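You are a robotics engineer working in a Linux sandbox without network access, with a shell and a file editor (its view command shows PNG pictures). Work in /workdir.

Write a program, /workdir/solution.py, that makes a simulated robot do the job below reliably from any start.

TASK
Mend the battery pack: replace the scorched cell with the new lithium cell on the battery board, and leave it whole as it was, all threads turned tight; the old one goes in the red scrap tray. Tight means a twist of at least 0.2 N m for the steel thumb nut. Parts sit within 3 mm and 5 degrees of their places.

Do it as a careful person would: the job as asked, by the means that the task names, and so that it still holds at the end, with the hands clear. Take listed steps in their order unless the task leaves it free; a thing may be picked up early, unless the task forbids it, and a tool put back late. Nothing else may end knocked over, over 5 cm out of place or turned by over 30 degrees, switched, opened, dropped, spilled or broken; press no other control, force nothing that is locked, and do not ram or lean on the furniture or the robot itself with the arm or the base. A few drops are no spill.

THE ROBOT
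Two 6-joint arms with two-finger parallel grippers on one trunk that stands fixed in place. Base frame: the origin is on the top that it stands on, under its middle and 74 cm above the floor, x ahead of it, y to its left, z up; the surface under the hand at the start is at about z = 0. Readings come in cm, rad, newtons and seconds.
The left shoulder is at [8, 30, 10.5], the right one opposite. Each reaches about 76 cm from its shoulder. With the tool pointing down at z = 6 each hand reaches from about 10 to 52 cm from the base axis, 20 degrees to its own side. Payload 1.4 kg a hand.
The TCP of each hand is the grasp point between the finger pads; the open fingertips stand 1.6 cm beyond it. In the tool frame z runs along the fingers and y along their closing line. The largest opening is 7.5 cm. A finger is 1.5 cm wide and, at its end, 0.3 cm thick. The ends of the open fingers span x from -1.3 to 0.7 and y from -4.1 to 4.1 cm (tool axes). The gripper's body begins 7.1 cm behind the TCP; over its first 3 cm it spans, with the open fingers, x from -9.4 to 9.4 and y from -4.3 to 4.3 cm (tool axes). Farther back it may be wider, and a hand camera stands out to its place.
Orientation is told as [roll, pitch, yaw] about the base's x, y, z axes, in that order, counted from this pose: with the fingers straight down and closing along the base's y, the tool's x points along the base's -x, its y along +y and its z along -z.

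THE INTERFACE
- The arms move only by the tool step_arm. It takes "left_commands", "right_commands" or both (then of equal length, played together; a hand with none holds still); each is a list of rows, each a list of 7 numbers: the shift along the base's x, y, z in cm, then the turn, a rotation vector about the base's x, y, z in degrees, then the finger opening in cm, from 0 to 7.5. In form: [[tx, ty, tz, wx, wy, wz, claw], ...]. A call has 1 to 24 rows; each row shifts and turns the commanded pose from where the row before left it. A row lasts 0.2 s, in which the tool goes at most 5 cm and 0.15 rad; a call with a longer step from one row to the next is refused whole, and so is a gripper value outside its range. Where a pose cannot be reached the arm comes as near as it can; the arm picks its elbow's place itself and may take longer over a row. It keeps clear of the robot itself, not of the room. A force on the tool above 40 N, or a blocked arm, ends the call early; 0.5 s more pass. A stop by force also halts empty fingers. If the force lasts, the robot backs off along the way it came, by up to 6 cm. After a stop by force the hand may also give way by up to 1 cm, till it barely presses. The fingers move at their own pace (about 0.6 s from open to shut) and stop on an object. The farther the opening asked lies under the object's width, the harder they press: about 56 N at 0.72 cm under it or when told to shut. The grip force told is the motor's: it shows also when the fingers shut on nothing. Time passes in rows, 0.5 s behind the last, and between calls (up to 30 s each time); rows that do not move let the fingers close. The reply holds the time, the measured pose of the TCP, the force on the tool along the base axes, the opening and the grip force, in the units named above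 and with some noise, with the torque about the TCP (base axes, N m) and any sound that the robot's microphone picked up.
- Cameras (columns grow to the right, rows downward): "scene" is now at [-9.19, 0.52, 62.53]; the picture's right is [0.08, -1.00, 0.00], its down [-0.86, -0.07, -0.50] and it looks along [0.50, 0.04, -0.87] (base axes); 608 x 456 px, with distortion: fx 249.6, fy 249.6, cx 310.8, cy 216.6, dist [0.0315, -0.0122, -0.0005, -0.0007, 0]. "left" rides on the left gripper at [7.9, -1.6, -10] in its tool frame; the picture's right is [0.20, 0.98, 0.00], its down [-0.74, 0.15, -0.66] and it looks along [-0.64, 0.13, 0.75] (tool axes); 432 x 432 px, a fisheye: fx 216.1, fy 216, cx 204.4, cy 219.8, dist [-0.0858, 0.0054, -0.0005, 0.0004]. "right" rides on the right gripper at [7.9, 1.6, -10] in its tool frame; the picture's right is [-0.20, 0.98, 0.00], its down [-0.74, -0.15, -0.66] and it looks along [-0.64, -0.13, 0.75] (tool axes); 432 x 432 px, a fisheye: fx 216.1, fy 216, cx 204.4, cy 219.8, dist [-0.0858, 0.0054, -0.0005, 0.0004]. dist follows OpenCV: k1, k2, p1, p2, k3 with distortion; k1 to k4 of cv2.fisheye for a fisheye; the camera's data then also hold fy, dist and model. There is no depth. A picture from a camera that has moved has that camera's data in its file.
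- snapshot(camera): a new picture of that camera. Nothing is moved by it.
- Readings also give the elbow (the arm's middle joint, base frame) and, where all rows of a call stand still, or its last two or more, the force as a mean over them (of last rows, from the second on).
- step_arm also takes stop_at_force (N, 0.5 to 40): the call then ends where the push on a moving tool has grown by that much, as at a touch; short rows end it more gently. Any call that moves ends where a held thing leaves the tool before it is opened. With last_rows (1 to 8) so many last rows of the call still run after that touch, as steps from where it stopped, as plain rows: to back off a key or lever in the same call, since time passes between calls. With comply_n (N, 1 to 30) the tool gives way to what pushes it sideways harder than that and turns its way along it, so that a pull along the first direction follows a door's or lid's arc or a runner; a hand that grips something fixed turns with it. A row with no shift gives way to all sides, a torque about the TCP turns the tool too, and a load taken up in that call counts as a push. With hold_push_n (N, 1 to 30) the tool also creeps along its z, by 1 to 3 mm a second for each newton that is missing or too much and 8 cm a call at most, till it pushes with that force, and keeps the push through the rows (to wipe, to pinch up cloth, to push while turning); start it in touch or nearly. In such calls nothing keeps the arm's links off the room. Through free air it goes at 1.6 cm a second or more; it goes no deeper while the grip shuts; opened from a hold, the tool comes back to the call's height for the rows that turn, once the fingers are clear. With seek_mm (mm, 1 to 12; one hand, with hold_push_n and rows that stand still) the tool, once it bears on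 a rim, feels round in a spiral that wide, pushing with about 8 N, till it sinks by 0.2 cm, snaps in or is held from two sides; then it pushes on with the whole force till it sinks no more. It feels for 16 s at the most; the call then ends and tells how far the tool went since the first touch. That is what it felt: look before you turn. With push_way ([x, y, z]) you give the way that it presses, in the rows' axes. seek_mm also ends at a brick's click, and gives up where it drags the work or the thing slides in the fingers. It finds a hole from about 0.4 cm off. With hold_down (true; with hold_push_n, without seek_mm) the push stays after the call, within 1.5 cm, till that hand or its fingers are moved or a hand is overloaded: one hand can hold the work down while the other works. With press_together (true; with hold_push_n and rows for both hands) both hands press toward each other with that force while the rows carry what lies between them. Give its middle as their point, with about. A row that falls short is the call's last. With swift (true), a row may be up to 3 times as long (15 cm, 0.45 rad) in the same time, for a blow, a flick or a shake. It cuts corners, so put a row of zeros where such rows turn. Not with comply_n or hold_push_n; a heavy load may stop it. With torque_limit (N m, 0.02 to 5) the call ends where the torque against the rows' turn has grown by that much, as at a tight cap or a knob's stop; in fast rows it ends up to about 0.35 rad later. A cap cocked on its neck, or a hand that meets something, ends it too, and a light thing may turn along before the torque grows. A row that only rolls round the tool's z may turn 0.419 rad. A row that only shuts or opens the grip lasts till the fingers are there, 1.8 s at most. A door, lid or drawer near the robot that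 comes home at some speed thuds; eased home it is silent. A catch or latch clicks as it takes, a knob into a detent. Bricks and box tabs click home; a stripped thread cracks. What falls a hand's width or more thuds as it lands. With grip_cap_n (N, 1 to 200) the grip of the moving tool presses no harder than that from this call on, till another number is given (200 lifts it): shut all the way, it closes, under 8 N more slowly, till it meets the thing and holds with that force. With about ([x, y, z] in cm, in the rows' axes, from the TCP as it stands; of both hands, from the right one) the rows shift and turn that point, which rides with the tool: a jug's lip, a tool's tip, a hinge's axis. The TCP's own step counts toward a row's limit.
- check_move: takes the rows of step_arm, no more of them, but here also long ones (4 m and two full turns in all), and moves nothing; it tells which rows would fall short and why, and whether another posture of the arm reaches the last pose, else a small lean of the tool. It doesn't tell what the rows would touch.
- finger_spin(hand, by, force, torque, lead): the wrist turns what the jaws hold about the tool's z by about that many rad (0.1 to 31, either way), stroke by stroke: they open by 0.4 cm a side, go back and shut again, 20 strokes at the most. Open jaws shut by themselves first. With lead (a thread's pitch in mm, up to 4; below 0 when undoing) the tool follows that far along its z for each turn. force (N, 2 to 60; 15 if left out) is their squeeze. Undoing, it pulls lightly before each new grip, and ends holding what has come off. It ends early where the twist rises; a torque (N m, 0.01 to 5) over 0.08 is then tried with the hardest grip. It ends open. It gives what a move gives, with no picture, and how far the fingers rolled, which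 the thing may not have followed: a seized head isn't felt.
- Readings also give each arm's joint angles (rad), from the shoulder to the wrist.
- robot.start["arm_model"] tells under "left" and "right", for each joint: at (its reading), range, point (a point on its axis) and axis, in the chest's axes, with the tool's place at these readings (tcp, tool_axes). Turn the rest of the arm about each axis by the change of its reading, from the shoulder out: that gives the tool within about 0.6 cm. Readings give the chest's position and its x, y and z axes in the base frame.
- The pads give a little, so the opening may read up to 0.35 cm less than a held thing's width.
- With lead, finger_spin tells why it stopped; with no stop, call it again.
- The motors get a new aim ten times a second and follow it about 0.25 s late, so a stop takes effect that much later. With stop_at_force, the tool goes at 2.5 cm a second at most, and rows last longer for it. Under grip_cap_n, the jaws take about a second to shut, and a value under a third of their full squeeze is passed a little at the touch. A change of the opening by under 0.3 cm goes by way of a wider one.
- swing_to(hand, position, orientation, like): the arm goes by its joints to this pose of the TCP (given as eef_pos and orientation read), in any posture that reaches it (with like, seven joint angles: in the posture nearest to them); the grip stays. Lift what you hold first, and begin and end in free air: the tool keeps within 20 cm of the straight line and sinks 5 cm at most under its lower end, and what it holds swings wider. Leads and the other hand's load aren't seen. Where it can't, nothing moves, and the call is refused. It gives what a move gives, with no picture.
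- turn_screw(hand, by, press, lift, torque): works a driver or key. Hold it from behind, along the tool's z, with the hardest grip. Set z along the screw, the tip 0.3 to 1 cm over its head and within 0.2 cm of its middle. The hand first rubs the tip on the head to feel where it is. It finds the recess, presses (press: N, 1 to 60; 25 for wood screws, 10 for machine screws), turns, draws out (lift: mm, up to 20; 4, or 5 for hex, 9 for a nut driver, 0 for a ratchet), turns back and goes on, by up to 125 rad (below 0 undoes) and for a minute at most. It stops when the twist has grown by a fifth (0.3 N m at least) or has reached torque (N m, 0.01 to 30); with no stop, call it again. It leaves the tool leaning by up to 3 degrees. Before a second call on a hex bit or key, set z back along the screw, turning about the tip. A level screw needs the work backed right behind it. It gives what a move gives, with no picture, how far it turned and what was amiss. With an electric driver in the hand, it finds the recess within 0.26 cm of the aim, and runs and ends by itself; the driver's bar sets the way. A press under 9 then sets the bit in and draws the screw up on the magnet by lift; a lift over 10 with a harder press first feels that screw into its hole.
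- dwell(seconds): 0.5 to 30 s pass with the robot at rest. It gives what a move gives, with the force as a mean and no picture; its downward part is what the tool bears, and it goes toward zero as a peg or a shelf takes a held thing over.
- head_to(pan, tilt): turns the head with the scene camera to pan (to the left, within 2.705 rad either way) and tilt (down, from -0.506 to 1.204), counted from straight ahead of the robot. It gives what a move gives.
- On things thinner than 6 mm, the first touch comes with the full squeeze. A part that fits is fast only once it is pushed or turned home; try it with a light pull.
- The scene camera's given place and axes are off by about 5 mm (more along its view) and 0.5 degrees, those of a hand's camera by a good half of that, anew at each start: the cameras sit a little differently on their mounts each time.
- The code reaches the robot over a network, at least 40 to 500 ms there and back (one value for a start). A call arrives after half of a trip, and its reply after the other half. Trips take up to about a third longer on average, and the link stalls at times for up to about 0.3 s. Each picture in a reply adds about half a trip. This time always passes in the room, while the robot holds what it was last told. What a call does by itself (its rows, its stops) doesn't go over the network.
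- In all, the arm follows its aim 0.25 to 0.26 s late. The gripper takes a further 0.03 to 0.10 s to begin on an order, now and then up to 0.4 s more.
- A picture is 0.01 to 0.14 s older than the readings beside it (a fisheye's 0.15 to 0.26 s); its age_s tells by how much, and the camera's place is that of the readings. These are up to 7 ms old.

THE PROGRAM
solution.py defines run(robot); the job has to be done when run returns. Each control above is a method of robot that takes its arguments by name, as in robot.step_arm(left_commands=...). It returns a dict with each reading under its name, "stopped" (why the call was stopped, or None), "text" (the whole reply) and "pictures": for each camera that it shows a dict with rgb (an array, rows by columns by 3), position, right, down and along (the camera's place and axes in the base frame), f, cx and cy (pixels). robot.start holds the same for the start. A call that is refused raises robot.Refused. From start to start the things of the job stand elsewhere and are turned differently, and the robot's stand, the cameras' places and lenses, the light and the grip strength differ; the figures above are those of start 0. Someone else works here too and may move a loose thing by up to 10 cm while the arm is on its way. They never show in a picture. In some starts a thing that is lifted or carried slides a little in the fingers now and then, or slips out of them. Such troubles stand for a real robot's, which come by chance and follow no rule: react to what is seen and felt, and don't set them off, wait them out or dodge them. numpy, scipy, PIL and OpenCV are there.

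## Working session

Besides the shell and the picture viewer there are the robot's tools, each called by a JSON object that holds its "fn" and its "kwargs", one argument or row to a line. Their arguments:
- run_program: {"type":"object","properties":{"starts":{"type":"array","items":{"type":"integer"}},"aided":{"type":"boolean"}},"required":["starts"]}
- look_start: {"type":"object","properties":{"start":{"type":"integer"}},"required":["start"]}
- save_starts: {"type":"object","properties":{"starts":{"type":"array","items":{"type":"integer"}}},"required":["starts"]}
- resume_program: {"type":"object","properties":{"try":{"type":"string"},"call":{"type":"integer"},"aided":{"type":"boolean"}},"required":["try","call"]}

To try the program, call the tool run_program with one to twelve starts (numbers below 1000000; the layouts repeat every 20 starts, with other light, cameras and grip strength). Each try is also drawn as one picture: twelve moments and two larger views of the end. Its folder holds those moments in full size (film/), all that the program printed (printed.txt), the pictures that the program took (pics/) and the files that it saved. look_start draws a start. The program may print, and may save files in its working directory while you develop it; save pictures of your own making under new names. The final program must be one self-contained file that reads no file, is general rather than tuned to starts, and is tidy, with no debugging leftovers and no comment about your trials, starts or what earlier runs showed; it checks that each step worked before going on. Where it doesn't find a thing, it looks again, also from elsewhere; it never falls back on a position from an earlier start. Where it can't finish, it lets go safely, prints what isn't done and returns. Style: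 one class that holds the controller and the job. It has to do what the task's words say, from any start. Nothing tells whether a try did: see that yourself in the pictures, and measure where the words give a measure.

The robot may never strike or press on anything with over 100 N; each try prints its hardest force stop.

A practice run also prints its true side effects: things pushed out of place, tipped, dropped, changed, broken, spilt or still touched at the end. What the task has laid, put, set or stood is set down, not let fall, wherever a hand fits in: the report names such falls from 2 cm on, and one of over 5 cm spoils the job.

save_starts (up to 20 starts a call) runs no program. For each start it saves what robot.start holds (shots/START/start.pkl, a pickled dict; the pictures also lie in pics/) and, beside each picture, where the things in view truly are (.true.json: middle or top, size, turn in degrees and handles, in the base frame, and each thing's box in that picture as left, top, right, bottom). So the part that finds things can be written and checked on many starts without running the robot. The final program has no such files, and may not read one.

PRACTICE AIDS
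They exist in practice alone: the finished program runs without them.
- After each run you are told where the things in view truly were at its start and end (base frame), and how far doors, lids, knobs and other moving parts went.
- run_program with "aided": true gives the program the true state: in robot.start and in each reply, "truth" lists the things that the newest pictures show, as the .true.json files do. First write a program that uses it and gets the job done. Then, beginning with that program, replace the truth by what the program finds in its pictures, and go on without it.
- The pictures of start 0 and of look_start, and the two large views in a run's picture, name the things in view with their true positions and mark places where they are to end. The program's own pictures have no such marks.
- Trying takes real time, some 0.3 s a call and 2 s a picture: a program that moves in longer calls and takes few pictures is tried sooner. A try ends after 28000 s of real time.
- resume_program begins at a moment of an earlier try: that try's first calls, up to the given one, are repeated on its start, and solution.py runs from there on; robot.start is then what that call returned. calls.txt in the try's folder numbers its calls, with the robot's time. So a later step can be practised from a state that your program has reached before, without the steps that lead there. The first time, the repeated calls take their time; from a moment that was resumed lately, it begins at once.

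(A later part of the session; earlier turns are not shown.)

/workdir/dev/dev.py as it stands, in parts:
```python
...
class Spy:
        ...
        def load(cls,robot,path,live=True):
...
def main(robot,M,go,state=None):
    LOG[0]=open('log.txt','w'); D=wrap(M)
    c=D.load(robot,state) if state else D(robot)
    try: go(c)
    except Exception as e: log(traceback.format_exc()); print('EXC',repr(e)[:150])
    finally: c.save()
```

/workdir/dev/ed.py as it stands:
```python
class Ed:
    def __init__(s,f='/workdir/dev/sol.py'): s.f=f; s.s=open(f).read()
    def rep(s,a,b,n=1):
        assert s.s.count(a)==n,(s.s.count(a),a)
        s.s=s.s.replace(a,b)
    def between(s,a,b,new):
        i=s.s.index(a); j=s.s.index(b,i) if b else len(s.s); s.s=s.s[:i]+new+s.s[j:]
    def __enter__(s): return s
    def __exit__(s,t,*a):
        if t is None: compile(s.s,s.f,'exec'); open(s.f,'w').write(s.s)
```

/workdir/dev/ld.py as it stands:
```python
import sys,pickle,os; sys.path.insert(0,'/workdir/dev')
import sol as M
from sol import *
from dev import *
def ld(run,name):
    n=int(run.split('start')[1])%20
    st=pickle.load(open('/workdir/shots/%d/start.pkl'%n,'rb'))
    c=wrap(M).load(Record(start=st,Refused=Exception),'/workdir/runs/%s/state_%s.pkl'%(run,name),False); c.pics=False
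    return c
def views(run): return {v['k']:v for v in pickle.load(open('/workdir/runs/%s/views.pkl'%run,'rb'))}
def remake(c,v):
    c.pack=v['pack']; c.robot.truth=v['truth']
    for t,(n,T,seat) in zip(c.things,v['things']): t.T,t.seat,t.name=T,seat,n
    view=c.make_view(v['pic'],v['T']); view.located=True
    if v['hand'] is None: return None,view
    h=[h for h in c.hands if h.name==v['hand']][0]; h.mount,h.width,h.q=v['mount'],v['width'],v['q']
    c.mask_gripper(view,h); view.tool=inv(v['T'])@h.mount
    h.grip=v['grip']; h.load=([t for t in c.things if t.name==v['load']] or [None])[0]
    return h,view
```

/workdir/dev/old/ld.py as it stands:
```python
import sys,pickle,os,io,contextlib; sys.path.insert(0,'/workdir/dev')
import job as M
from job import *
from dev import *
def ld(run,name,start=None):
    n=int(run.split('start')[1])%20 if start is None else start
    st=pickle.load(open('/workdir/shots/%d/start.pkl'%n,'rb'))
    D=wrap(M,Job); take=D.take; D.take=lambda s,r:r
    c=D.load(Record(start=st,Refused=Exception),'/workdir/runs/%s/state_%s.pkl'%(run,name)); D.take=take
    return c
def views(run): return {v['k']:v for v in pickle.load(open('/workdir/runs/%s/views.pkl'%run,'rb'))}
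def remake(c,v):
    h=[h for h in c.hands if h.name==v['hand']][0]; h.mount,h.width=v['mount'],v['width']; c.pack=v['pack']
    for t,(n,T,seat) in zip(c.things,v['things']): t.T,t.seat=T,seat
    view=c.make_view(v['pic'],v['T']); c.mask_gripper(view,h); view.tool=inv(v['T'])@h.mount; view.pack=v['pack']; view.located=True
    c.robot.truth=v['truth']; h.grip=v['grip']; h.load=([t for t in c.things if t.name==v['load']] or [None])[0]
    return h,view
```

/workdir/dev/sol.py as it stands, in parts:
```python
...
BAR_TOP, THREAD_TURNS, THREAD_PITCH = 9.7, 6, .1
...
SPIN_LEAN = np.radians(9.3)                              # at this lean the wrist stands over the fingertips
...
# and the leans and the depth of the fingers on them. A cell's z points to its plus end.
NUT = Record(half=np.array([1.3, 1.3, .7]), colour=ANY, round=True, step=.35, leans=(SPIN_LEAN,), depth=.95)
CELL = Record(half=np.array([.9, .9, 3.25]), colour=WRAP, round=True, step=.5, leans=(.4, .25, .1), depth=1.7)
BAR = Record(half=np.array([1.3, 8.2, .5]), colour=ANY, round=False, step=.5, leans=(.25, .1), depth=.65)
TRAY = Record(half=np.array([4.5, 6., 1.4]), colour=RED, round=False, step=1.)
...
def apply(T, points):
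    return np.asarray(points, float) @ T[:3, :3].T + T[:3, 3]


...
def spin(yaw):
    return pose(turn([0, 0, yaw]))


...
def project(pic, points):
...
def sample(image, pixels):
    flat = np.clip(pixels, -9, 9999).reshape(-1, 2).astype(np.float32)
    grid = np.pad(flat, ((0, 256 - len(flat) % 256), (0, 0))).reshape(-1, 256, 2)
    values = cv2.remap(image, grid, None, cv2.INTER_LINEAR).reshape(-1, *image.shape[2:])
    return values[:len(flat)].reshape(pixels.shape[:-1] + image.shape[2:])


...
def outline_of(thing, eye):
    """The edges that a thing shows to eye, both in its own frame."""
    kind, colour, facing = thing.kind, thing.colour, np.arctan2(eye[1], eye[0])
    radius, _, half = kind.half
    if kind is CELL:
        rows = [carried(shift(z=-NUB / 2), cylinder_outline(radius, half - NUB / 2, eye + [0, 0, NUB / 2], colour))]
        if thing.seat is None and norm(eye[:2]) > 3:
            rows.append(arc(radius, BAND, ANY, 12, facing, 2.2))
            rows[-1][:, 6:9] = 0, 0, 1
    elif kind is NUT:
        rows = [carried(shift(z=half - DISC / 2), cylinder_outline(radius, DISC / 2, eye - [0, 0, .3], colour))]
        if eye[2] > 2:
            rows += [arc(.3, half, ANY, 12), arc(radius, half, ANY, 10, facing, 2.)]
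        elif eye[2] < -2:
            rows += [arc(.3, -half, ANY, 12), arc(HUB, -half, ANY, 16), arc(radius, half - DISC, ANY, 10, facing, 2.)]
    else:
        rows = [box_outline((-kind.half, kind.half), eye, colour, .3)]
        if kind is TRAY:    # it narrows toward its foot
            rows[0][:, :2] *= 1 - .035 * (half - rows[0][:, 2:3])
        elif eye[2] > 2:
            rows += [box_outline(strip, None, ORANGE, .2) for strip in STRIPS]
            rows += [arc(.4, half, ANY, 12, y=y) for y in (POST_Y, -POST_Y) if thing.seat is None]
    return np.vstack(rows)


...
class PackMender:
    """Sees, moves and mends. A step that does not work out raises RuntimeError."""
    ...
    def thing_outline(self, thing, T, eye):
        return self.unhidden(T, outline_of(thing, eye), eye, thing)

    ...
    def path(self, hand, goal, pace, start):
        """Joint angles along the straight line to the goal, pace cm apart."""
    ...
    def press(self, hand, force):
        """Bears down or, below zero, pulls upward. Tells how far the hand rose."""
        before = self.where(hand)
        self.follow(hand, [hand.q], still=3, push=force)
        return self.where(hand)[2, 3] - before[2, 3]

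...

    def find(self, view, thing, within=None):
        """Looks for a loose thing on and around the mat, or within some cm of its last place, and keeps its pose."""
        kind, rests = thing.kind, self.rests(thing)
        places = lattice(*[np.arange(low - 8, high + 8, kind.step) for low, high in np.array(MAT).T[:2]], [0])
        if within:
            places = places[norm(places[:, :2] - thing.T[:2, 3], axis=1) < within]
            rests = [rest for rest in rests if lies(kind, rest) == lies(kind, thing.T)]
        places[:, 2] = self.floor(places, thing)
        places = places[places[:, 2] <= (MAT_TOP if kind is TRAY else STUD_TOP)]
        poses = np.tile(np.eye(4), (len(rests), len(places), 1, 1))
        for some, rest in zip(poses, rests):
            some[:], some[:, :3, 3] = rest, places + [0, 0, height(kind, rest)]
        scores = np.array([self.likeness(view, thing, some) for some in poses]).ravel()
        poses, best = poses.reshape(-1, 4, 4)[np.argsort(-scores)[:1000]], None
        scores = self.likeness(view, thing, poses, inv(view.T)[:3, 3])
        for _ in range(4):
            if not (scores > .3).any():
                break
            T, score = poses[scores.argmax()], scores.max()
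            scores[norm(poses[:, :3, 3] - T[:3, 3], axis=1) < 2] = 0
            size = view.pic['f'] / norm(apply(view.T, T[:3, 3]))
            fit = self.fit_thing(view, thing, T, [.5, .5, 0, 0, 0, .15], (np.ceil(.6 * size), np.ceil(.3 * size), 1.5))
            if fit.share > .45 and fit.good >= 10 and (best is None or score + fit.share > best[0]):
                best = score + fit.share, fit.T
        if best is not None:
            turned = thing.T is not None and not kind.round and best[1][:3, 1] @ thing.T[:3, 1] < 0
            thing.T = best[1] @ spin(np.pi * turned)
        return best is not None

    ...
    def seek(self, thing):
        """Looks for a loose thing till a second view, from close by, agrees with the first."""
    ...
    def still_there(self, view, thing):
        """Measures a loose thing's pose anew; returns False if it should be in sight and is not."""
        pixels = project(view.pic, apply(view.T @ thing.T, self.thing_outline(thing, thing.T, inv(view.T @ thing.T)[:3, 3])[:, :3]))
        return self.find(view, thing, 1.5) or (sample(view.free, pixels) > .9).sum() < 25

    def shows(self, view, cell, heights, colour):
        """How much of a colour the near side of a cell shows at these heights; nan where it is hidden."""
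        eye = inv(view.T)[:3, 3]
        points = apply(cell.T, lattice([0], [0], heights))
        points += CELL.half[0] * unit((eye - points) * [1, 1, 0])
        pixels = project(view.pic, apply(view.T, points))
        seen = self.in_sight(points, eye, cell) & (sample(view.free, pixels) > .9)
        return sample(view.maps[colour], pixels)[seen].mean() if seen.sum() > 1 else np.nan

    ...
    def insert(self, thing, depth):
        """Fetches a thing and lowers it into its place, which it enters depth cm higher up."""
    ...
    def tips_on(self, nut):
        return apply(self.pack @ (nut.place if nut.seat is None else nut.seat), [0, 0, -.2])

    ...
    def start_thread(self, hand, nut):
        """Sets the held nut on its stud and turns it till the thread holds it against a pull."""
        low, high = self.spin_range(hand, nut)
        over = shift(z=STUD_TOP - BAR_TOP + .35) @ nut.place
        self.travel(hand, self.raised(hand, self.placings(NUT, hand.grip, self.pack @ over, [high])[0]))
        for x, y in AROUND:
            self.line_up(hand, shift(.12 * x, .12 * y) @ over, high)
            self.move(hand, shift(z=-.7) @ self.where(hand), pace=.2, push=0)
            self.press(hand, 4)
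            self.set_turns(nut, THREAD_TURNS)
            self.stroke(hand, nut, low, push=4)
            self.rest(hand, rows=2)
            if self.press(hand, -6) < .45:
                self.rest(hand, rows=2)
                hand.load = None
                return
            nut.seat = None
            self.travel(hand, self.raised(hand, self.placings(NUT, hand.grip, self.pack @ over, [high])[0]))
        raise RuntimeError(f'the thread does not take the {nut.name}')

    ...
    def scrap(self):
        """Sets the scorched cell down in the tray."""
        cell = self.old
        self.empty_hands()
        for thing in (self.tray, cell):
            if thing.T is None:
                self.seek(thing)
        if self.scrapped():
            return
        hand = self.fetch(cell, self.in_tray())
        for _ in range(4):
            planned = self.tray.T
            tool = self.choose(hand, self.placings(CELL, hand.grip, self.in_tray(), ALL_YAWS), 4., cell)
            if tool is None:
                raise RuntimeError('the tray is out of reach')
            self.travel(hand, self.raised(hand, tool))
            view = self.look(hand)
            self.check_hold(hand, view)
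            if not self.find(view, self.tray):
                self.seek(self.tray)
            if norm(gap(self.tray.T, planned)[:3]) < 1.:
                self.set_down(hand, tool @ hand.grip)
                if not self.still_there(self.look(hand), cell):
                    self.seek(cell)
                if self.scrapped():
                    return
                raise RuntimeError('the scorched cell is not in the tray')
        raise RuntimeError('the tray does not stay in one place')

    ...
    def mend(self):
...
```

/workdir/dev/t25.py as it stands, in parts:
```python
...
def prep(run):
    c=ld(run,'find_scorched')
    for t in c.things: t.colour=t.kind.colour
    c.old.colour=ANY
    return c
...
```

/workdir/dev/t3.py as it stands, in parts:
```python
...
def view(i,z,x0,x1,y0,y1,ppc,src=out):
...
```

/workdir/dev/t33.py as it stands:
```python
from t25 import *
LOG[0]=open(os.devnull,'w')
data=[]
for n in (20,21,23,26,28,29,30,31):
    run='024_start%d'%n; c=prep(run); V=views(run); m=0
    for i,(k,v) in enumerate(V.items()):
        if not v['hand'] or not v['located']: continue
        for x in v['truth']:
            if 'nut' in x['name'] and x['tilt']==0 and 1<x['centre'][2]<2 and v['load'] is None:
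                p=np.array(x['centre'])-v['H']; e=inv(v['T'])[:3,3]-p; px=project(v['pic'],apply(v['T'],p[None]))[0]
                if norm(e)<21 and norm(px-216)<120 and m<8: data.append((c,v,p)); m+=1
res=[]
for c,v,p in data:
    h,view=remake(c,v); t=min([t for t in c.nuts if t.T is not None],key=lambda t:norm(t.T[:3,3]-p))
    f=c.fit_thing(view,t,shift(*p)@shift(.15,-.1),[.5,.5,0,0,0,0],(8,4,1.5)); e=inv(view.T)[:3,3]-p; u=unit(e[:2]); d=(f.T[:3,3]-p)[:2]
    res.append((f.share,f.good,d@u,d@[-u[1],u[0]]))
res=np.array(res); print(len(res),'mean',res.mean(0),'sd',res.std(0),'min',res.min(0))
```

```bash
cd /workdir/dev; for d in .85 1. 1.1; do sed -i "s/^DISC, HUB = [.0-9]*,/DISC, HUB = $d,/" sol.py; python3 t33.py; done;  sed -i "s/^DISC, HUB = [.0-9]*,/DISC, HUB = .9,/" sol.py; python3 - <<'P'
import pickle,numpy as np
np.set_printoptions(suppress=True,precision=2,linewidth=200)
st=pickle.load(open('/workdir/shots/0/start.pkl','rb'))
m=st['arm_model']['left']
for k in m: print(k,np.array(m[k]) if k!='x' else '')
P
```

```text
46 mean [ 0.76 39.76  0.02 -0.04] sd [0.08 6.15 0.08 0.08] min [ 0.56 23.   -0.13 -0.17]
46 mean [ 0.75 40.76  0.01 -0.03] sd [0.07 6.75 0.07 0.07] min [ 0.58 22.   -0.16 -0.16]
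46 mean [ 0.72 39.09  0.01 -0.04] sd [0.06 6.97 0.08 0.07] min [ 0.57 23.   -0.16 -0.16]
at [0.01 0.44 0.   1.32 1.39 1.56 0.02]
range [[-2.58  3.02]
 [-1.54  2.06]
 [ 0.    0.  ]
 [ 0.03  3.05]
 [-1.54  1.54]
 [ 0.03  3.11]
 [-2.06  2.06]]
point [[ 6.   30.   -4.09]
 [ 8.   29.98  0.  ]
 [ 8.   29.98  0.  ]
 [19.13 29.86 23.94]
 [44.32 29.6  25.24]
 [48.23 29.56 17.82]
 [44.26 29.56 14.31]]
axis [[ 0.    0.   -1.  ]
 [ 0.01  1.    0.  ]
 [ 0.    0.    0.  ]
 [ 0.01  1.    0.  ]
 [ 0.01  1.    0.  ]
 [ 1.   -0.01 -0.01]
 [ 0.01  0.01  1.  ]]
slides [False False False False False False False]
tcp [39.79 29.38  1.23]
tool_axes [[-1.   -0.    0.01]
 [-0.    1.   -0.01]
 [-0.01 -0.01 -1.  ]]
```

View /workdir/runs/024_start31/film.png

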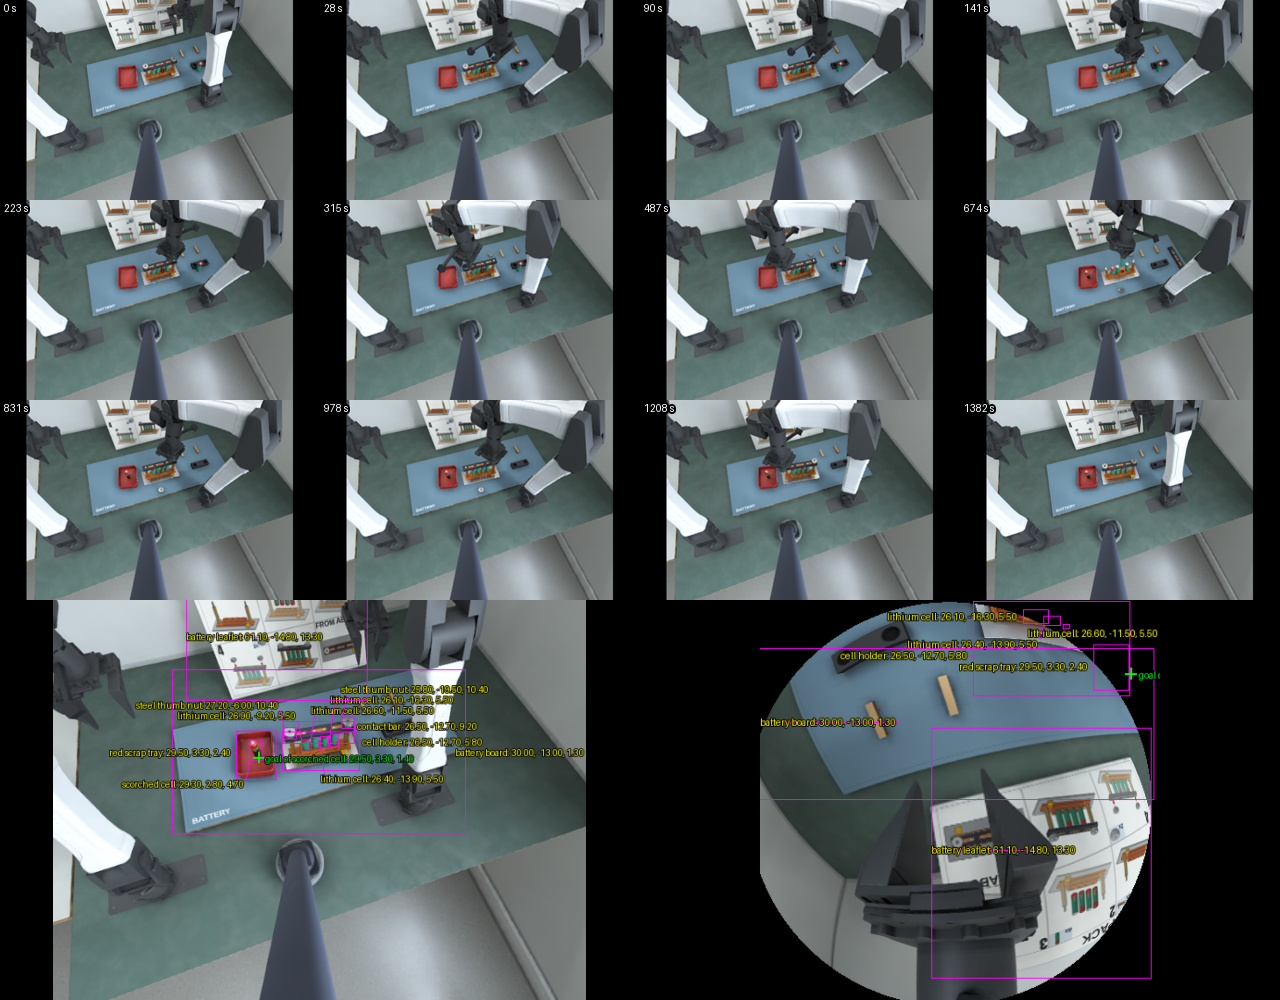

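```bash
cd /workdir; cat dev/holds.py | head -20; python3 dev/holds.py 024 | cut -c1-170 | head -50
```

```text
import sys,re,glob,numpy as np
for d in sorted(glob.glob('/workdir/runs/%s_start*'%sys.argv[1])):
    prev=None
    for l in open(d+'/log.txt'):
        if l.startswith('   hold'):
            m=re.match(r'\s+hold (\d+) (.*?) (True|False) \[(.*?)\] d \[(.*?)\] \[(.*?)\] \[(.*?)\] tilt \[(.*?)\].*?(?:ERR \[(.*?)\] true yaw \S+ tilt (\d+))?$',l.strip('\n'))
            if not m: continue
            A=lambda s:np.array(s.split(),float) if s else np.zeros(3)
            dd,rr,err=A(m[5]),A(m[6]),A(m[9])
            jump=prev is not None and prev[0]==m[2] and np.linalg.norm(err)-np.linalg.norm(prev[1])>.2
            if np.linalg.norm(dd)>.15 or np.linalg.norm(rr)>2.5 or jump: print(d[-2:],m[1],m[2][:9],m[3][0],m[4],'d',dd,rr,'tilt',A(m[8]),'true',m[10],'ERR',err)
            prev=(m[2],err)
20 58 contact b F (32, 0.17), (46, 0.25) d [0. 0. 0.] [0. 0. 0.] tilt [-0.2 -0.4] true 0 ERR [ 0.01 -0.11  1.77]
20 166 right nut T (7, 0.18), (25, 0.66) d [0.14 0.   0.15] [-0.1  1.7  0. ] tilt [-0.1  1.8] true 1 ERR [-0.02 -0.05  0.07]
21 99 new cell T (38, 0.69), (48, 0.84) d [-0.02 -0.05  0.33] [ 0.8  0.2 -0.3] tilt [-0.5  1.1] true 1 ERR [ 0.09  0.2  -0.08]
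22 84 new cell T (35, 0.62), (44, 0.8) d [-0.11 -0.02  0.3 ] [ 0.5 -0.  -0.2] tilt [0.7 0.8] true 1 ERR [ 0.39  0.06 -0.18]
23 61 scorched  T (40, 0.69), (54, 0.92) d [-0.19 -0.07  0.33] [ 0.2 -0.  -0.1] tilt [-1.  -0.3] true 0 ERR [-0.02  0.46 -0.24]
23 89 new cell T (11, 0.35), (17, 0.57) d [ 0.14 -0.06 -0.09] [ 0.6  1.7 -0.2] tilt [-0.7  1.6] true 1 ERR [ 0.12  0.13 -0.1 ]
23 91 new cell T (29, 0.5), (51, 0.88) d [-0.24  0.03  0.3 ] [-0.5 -0.8  0.2] tilt [0.3 0. ] true 1 ERR [ 0.16  0.36 -0.27]
23 104 new cell T (30, 0.55), (39, 0.71) d [-0.06 -0.03  0.19] [-0.2 -0.4  0.2] tilt [-0.  -0.7] true 0 ERR [ 0.04  0.39 -0.17]
23 145 new cell T (9, 0.24), (17, 0.46) d [-0.1  -0.03  0.02] [ 0.6 -5.1 -0.2] tilt [-0.4 -5.1] true 0 ERR [0.07 0.37 0.06]
23 161 new cell T (33, 0.63), (47, 0.87) d [0.04 0.02 0.21] [-0.5  4.8  0.2] tilt [2. 5.] true 6 ERR [ 0.09  0.26 -0.19]
24 83 contact b T (66, 0.35), (116, 0.62) d [-0.03  0.03  0.17] [-0.6 -5.8 -0.7] tilt [0.6 4.7] true 8 ERR [-0.23  0.07 -0.26]
24 85 contact b T (55, 0.3), (131, 0.7) d [-0.02 -0.03 -0.15] [-0.6  4.8  1. ] tilt [-4.5 -1. ] true 4 ERR [ 0.04  0.48 -0.52]
25 84 new cell T (31, 0.56), (50, 0.85) d [ 0.01 -0.02  0.64] [-0.2 -1.9  0.1] tilt [ 0.5 -1.5] true 1 ERR [ 0.18  0.28 -0.19]
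25 122 right nut T (16, 0.42), (26, 0.68) d [-0.12 -0.01  0.05] [-0.1  2.7  0. ] tilt [0.2 2.8] true 0 ERR [ 0.01 -0.02  0.05]
25 160 left nut F (16, 0.41), (14, 0.36) d [0. 0. 0.] [0. 0. 0.] tilt [-0.2  0. ] true 180 ERR [-0.12  0.59 -0.08]
25 175 left nut T (23, 0.61), (30, 0.79) d [-0.08 -0.    0.08] [  0.  -10.3   0. ] tilt [ -2.2 -10.3] true 179 ERR [-0.03  0.36 -0.14]
25 186 left nut F (15, 0.39), (10, 0.26) d [0. 0. 0.] [0. 0. 0.] tilt [-0.3 -0. ] true 180 ERR [-0.48 -0.36 -0.03]
25 199 left nut T (16, 0.41), (25, 0.64) d [-0.4  -0.05 -0.19] [  0.  -10.5  -0. ] tilt [-4.8 -9.3] true 180 ERR [-0.15 -0.14  0.27]
25 222 left nut T (15, 0.41), (25, 0.66) d [-0.47 -0.01 -0.1 ] [ -0.  -10.8   0. ] tilt [-4.6 -9.5] true 180 ERR [-0.08 -0.09  0.14]
25 233 left nut T (18, 0.49), (16, 0.41) d [-0.    0.01 -0.  ] [ 0.  -0.1 -0. ] tilt [-0.4 -0.1] true 179 ERR [-0.5  -0.26  0.04]
26 44 left nut T (18, 0.45), (31, 0.79) d [ 0.12  0.01 -0.26] [ 0.1  3.1 -0. ] tilt [ 1.8 -1.4] true 1 ERR [-0.19  0.15  0.15]
26 62 scorched  T (33, 0.6), (48, 0.86) d [-0.2  -0.03  0.28] [ 0.5  0.2 -0.2] tilt [ 0.4 -0.3] true 1 ERR [ 0.05 -0.33 -0.21]
27 113 new cell T (32, 0.58), (37, 0.67) d [-0.01  0.03  0.01] [-0.2 -0.2  0.1] tilt [ 0.2 -0.1] true 0 ERR [0.15 0.3  0.12]
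27 150 right nut T (21, 0.53), (29, 0.74) d [-0.17  0.04  0.16] [0.  1.1 0. ] tilt [0.8 0.7] true 0 ERR [ 0.28  0.23 -0.11]
28 43 left nut T (9, 0.23), (30, 0.75) d [-0.2   0.02  0.02] [ 0.  -0.6 -0. ] tilt [-0.8 -0.8] true 2 ERR [ 0.19  0.11 -0.09]
28 61 scorched  T (30, 0.53), (41, 0.71) d [-0.21 -0.    0.34] [ 0.1  0.7 -0. ] tilt [-1.1  1. ] true 2 ERR [ 0.12 -0.38 -0.1 ]
28 81 new cell T (16, 0.55), (21, 0.72) d [-0.02 -0.04 -0.16] [ 0.4 -4.1 -0.1] tilt [-0.1 -4.1] true 0 ERR [ 0.14 -0.1   0.16]
28 138 left nut T (20, 0.51), (26, 0.67) d [ 0.03 -0.02 -0.07] [ 0.   2.7 -0. ] tilt [2.8 1.1] true 1 ERR [-0.22  0.06  0.15]
29 139 left nut T (29, 0.74), (29, 0.74) d [-0.  0.  0.] [-0.   0.1  0. ] tilt [-0.  -0.2] true 1 ERR [-0.08  0.35 -0.23]
30 63 scorched  T (30, 0.53), (42, 0.74) d [-0.2   0.03  0.36] [-0.1  0.2  0. ] tilt [-0.2 -0.6] true 1 ERR [ 0.11 -0.27 -0.23]
31 49 left nut T (11, 0.27), (26, 0.67) d [-0.21  0.03  0.08] [-0.1  0.3 -0. ] tilt [-1.2 -1.4] true 2 ERR [ 0.1   0.32 -0.3 ]
31 87 new cell T (22, 0.42), (31, 0.57) d [-0.02 -0.    0.15] [ 0.4 -0.7 -0.2] tilt [-0.2 -0.7] true 1 ERR [ 0.19  0.13 -0.06]
```

```bash
cd /workdir/dev; cat > e5.py <<'P'
from ed import Ed
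with Ed() as e:
    e.rep("leans=(SPIN_LEAN,), depth=.95)","leans=(SPIN_LEAN,), depth=1.15)")
    e.rep("leans=(.25, .1), depth=.65)","leans=(.25, .1), depth=.75)")
    e.rep("        return apply(self.pack @ (nut.place if nut.seat is None else nut.seat), [0, 0, -.2])",
          "        return apply(self.pack @ nut.place, [0, 0, max(-.2, THREAD_PITCH * min(nut.turns, THREAD_TURNS) - .55)])")
    e.rep("def find(self, view, thing, within=None):","def find(self, view, thing, within=None, least=1.15):")
    e.rep("""        poses, best = poses.reshape(-1, 4, 4)[np.argsort(-scores)[:1000]], None
""","""        poses, best = poses.reshape(-1, 4, 4)[np.argsort(-scores)[:1000]], None
""")
    e.rep("""            if fit.share > .45 and fit.good >= 10 and (best is None or score + fit.share > best[0]):
                best = score + fit.share, fit.T
        if best is not None:
            turned = thing.T is not None and not kind.round and best[1][:3, 1] @ thing.T[:3, 1] < 0
            thing.T = best[1] @ spin(np.pi * turned)
""","""            if fit.good >= 15 and 2 * fit.share > least and score + fit.share > merit:
                best, merit = fit.T, score + fit.share
        if best is not None:
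            turned = thing.T is not None and not kind.round and best[:3, 1] @ thing.T[:3, 1] < 0
            thing.T = best @ spin(np.pi * turned)
""")
    e.rep("        poses, best = poses.reshape(-1, 4, 4)[np.argsort(-scores)[:1000]], None\n","        poses, best, merit = poses.reshape(-1, 4, 4)[np.argsort(-scores)[:1000]], None, least\n")
    e.between("        pixels = project(view.pic, apply(view.T @ thing.T, self.thing_outline","    def shows(self",'''        T = view.T @ thing.T
        pixels = project(view.pic, apply(T, self.thing_outline(thing, thing.T, inv(T)[:3, 3])[:, :3]))
        return self.find(view, thing, 1.5, .9) or (sample(view.free, pixels) > .9).sum() < 25

''')
    e.rep("            if not self.find(view, self.tray):\n                self.seek(self.tray)","            if not self.still_there(view, self.tray):\n                self.seek(self.tray)")
    e.rep("if self.press(hand, -6) < .45:","if self.press(hand, -6) < .6:")
    e.rep("DISC / 2, eye - [0, 0, .3], colour)","DISC / 2, eye, colour)")
P
python3 e5.py; cd ..; cat > solution.py <<'P'
import sys,os; sys.path.insert(0,'/workdir/dev')
import sol as M
from sol import *
from dev import *
def run(robot): main(robot,M,go)
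def go(c): c.mend()
P
cp solution.py dev/stub_full.py; grep -n "def seek" -A12 dev/sol.py
```

```text
914:    def seek(self, thing):
915-        """Looks for a loose thing till a second view, from close by, agrees with the first."""
916-        for view in self.glances():
917-            if self.find(view, thing):
918-                closer = self.glance_at(thing.T[:3, 3], thing)
919-                if closer is not None and self.find(closer, thing, 1.5):
920-                    return
921-            thing.T = None
922-        raise RuntimeError(f'the {thing.name} is not to be seen')
923-
924-    def still_there(self, view, thing):
925-        """Measures a loose thing's pose anew; returns False if it should be in sight and is not."""
926-        T = view.T @ thing.T
```

```bash
cd /workdir/dev; python3 - <<'P'
from ed import Ed
with Ed() as e:
    e.rep("            if not self.still_there(view, self.tray):\n","            if not (self.find(view, self.tray) or self.still_there(view, self.tray)):\n")
P
python3 - <<'P'
import sys; sys.path.insert(0,'/workdir/dev')
from t25 import *
c=prep('024_start31'); V=views('024_start31')
for k,v in V.items():
    if v['hand'] and v['load'] is None and k>40:
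        h,view=remake(c,v)
        print([M.PackMender.still_there(c,view,t) for t in c.things if t.seat is None and t.T is not None], c.tips_on(c.nuts[0])); break
P
python3 -m pyflakes sol.py 2>&1 | head
```

```text
   find 7 right nut True [(50, 0.89)] [ 9.97 -9.04  1.7 ] tilt [-0. -0.] yaw -0.0 ERR [-0.03  0.16  0.  ] true yaw -79.0 tilt 0
   find 8 new cell False []
   find 9 scrap tray True [(85, 0.65), (54, 0.5), (10, 0.07)] [ 2.36 16.5   2.4 ] tilt [-0. -0.] yaw 79.3 ERR [-0.14  0.2  -0.  ] true yaw 79.0 tilt 0
[True, np.False_, True] [-0.22 -6.6  10.2 ]
python3.13: No module named pyflakes
```

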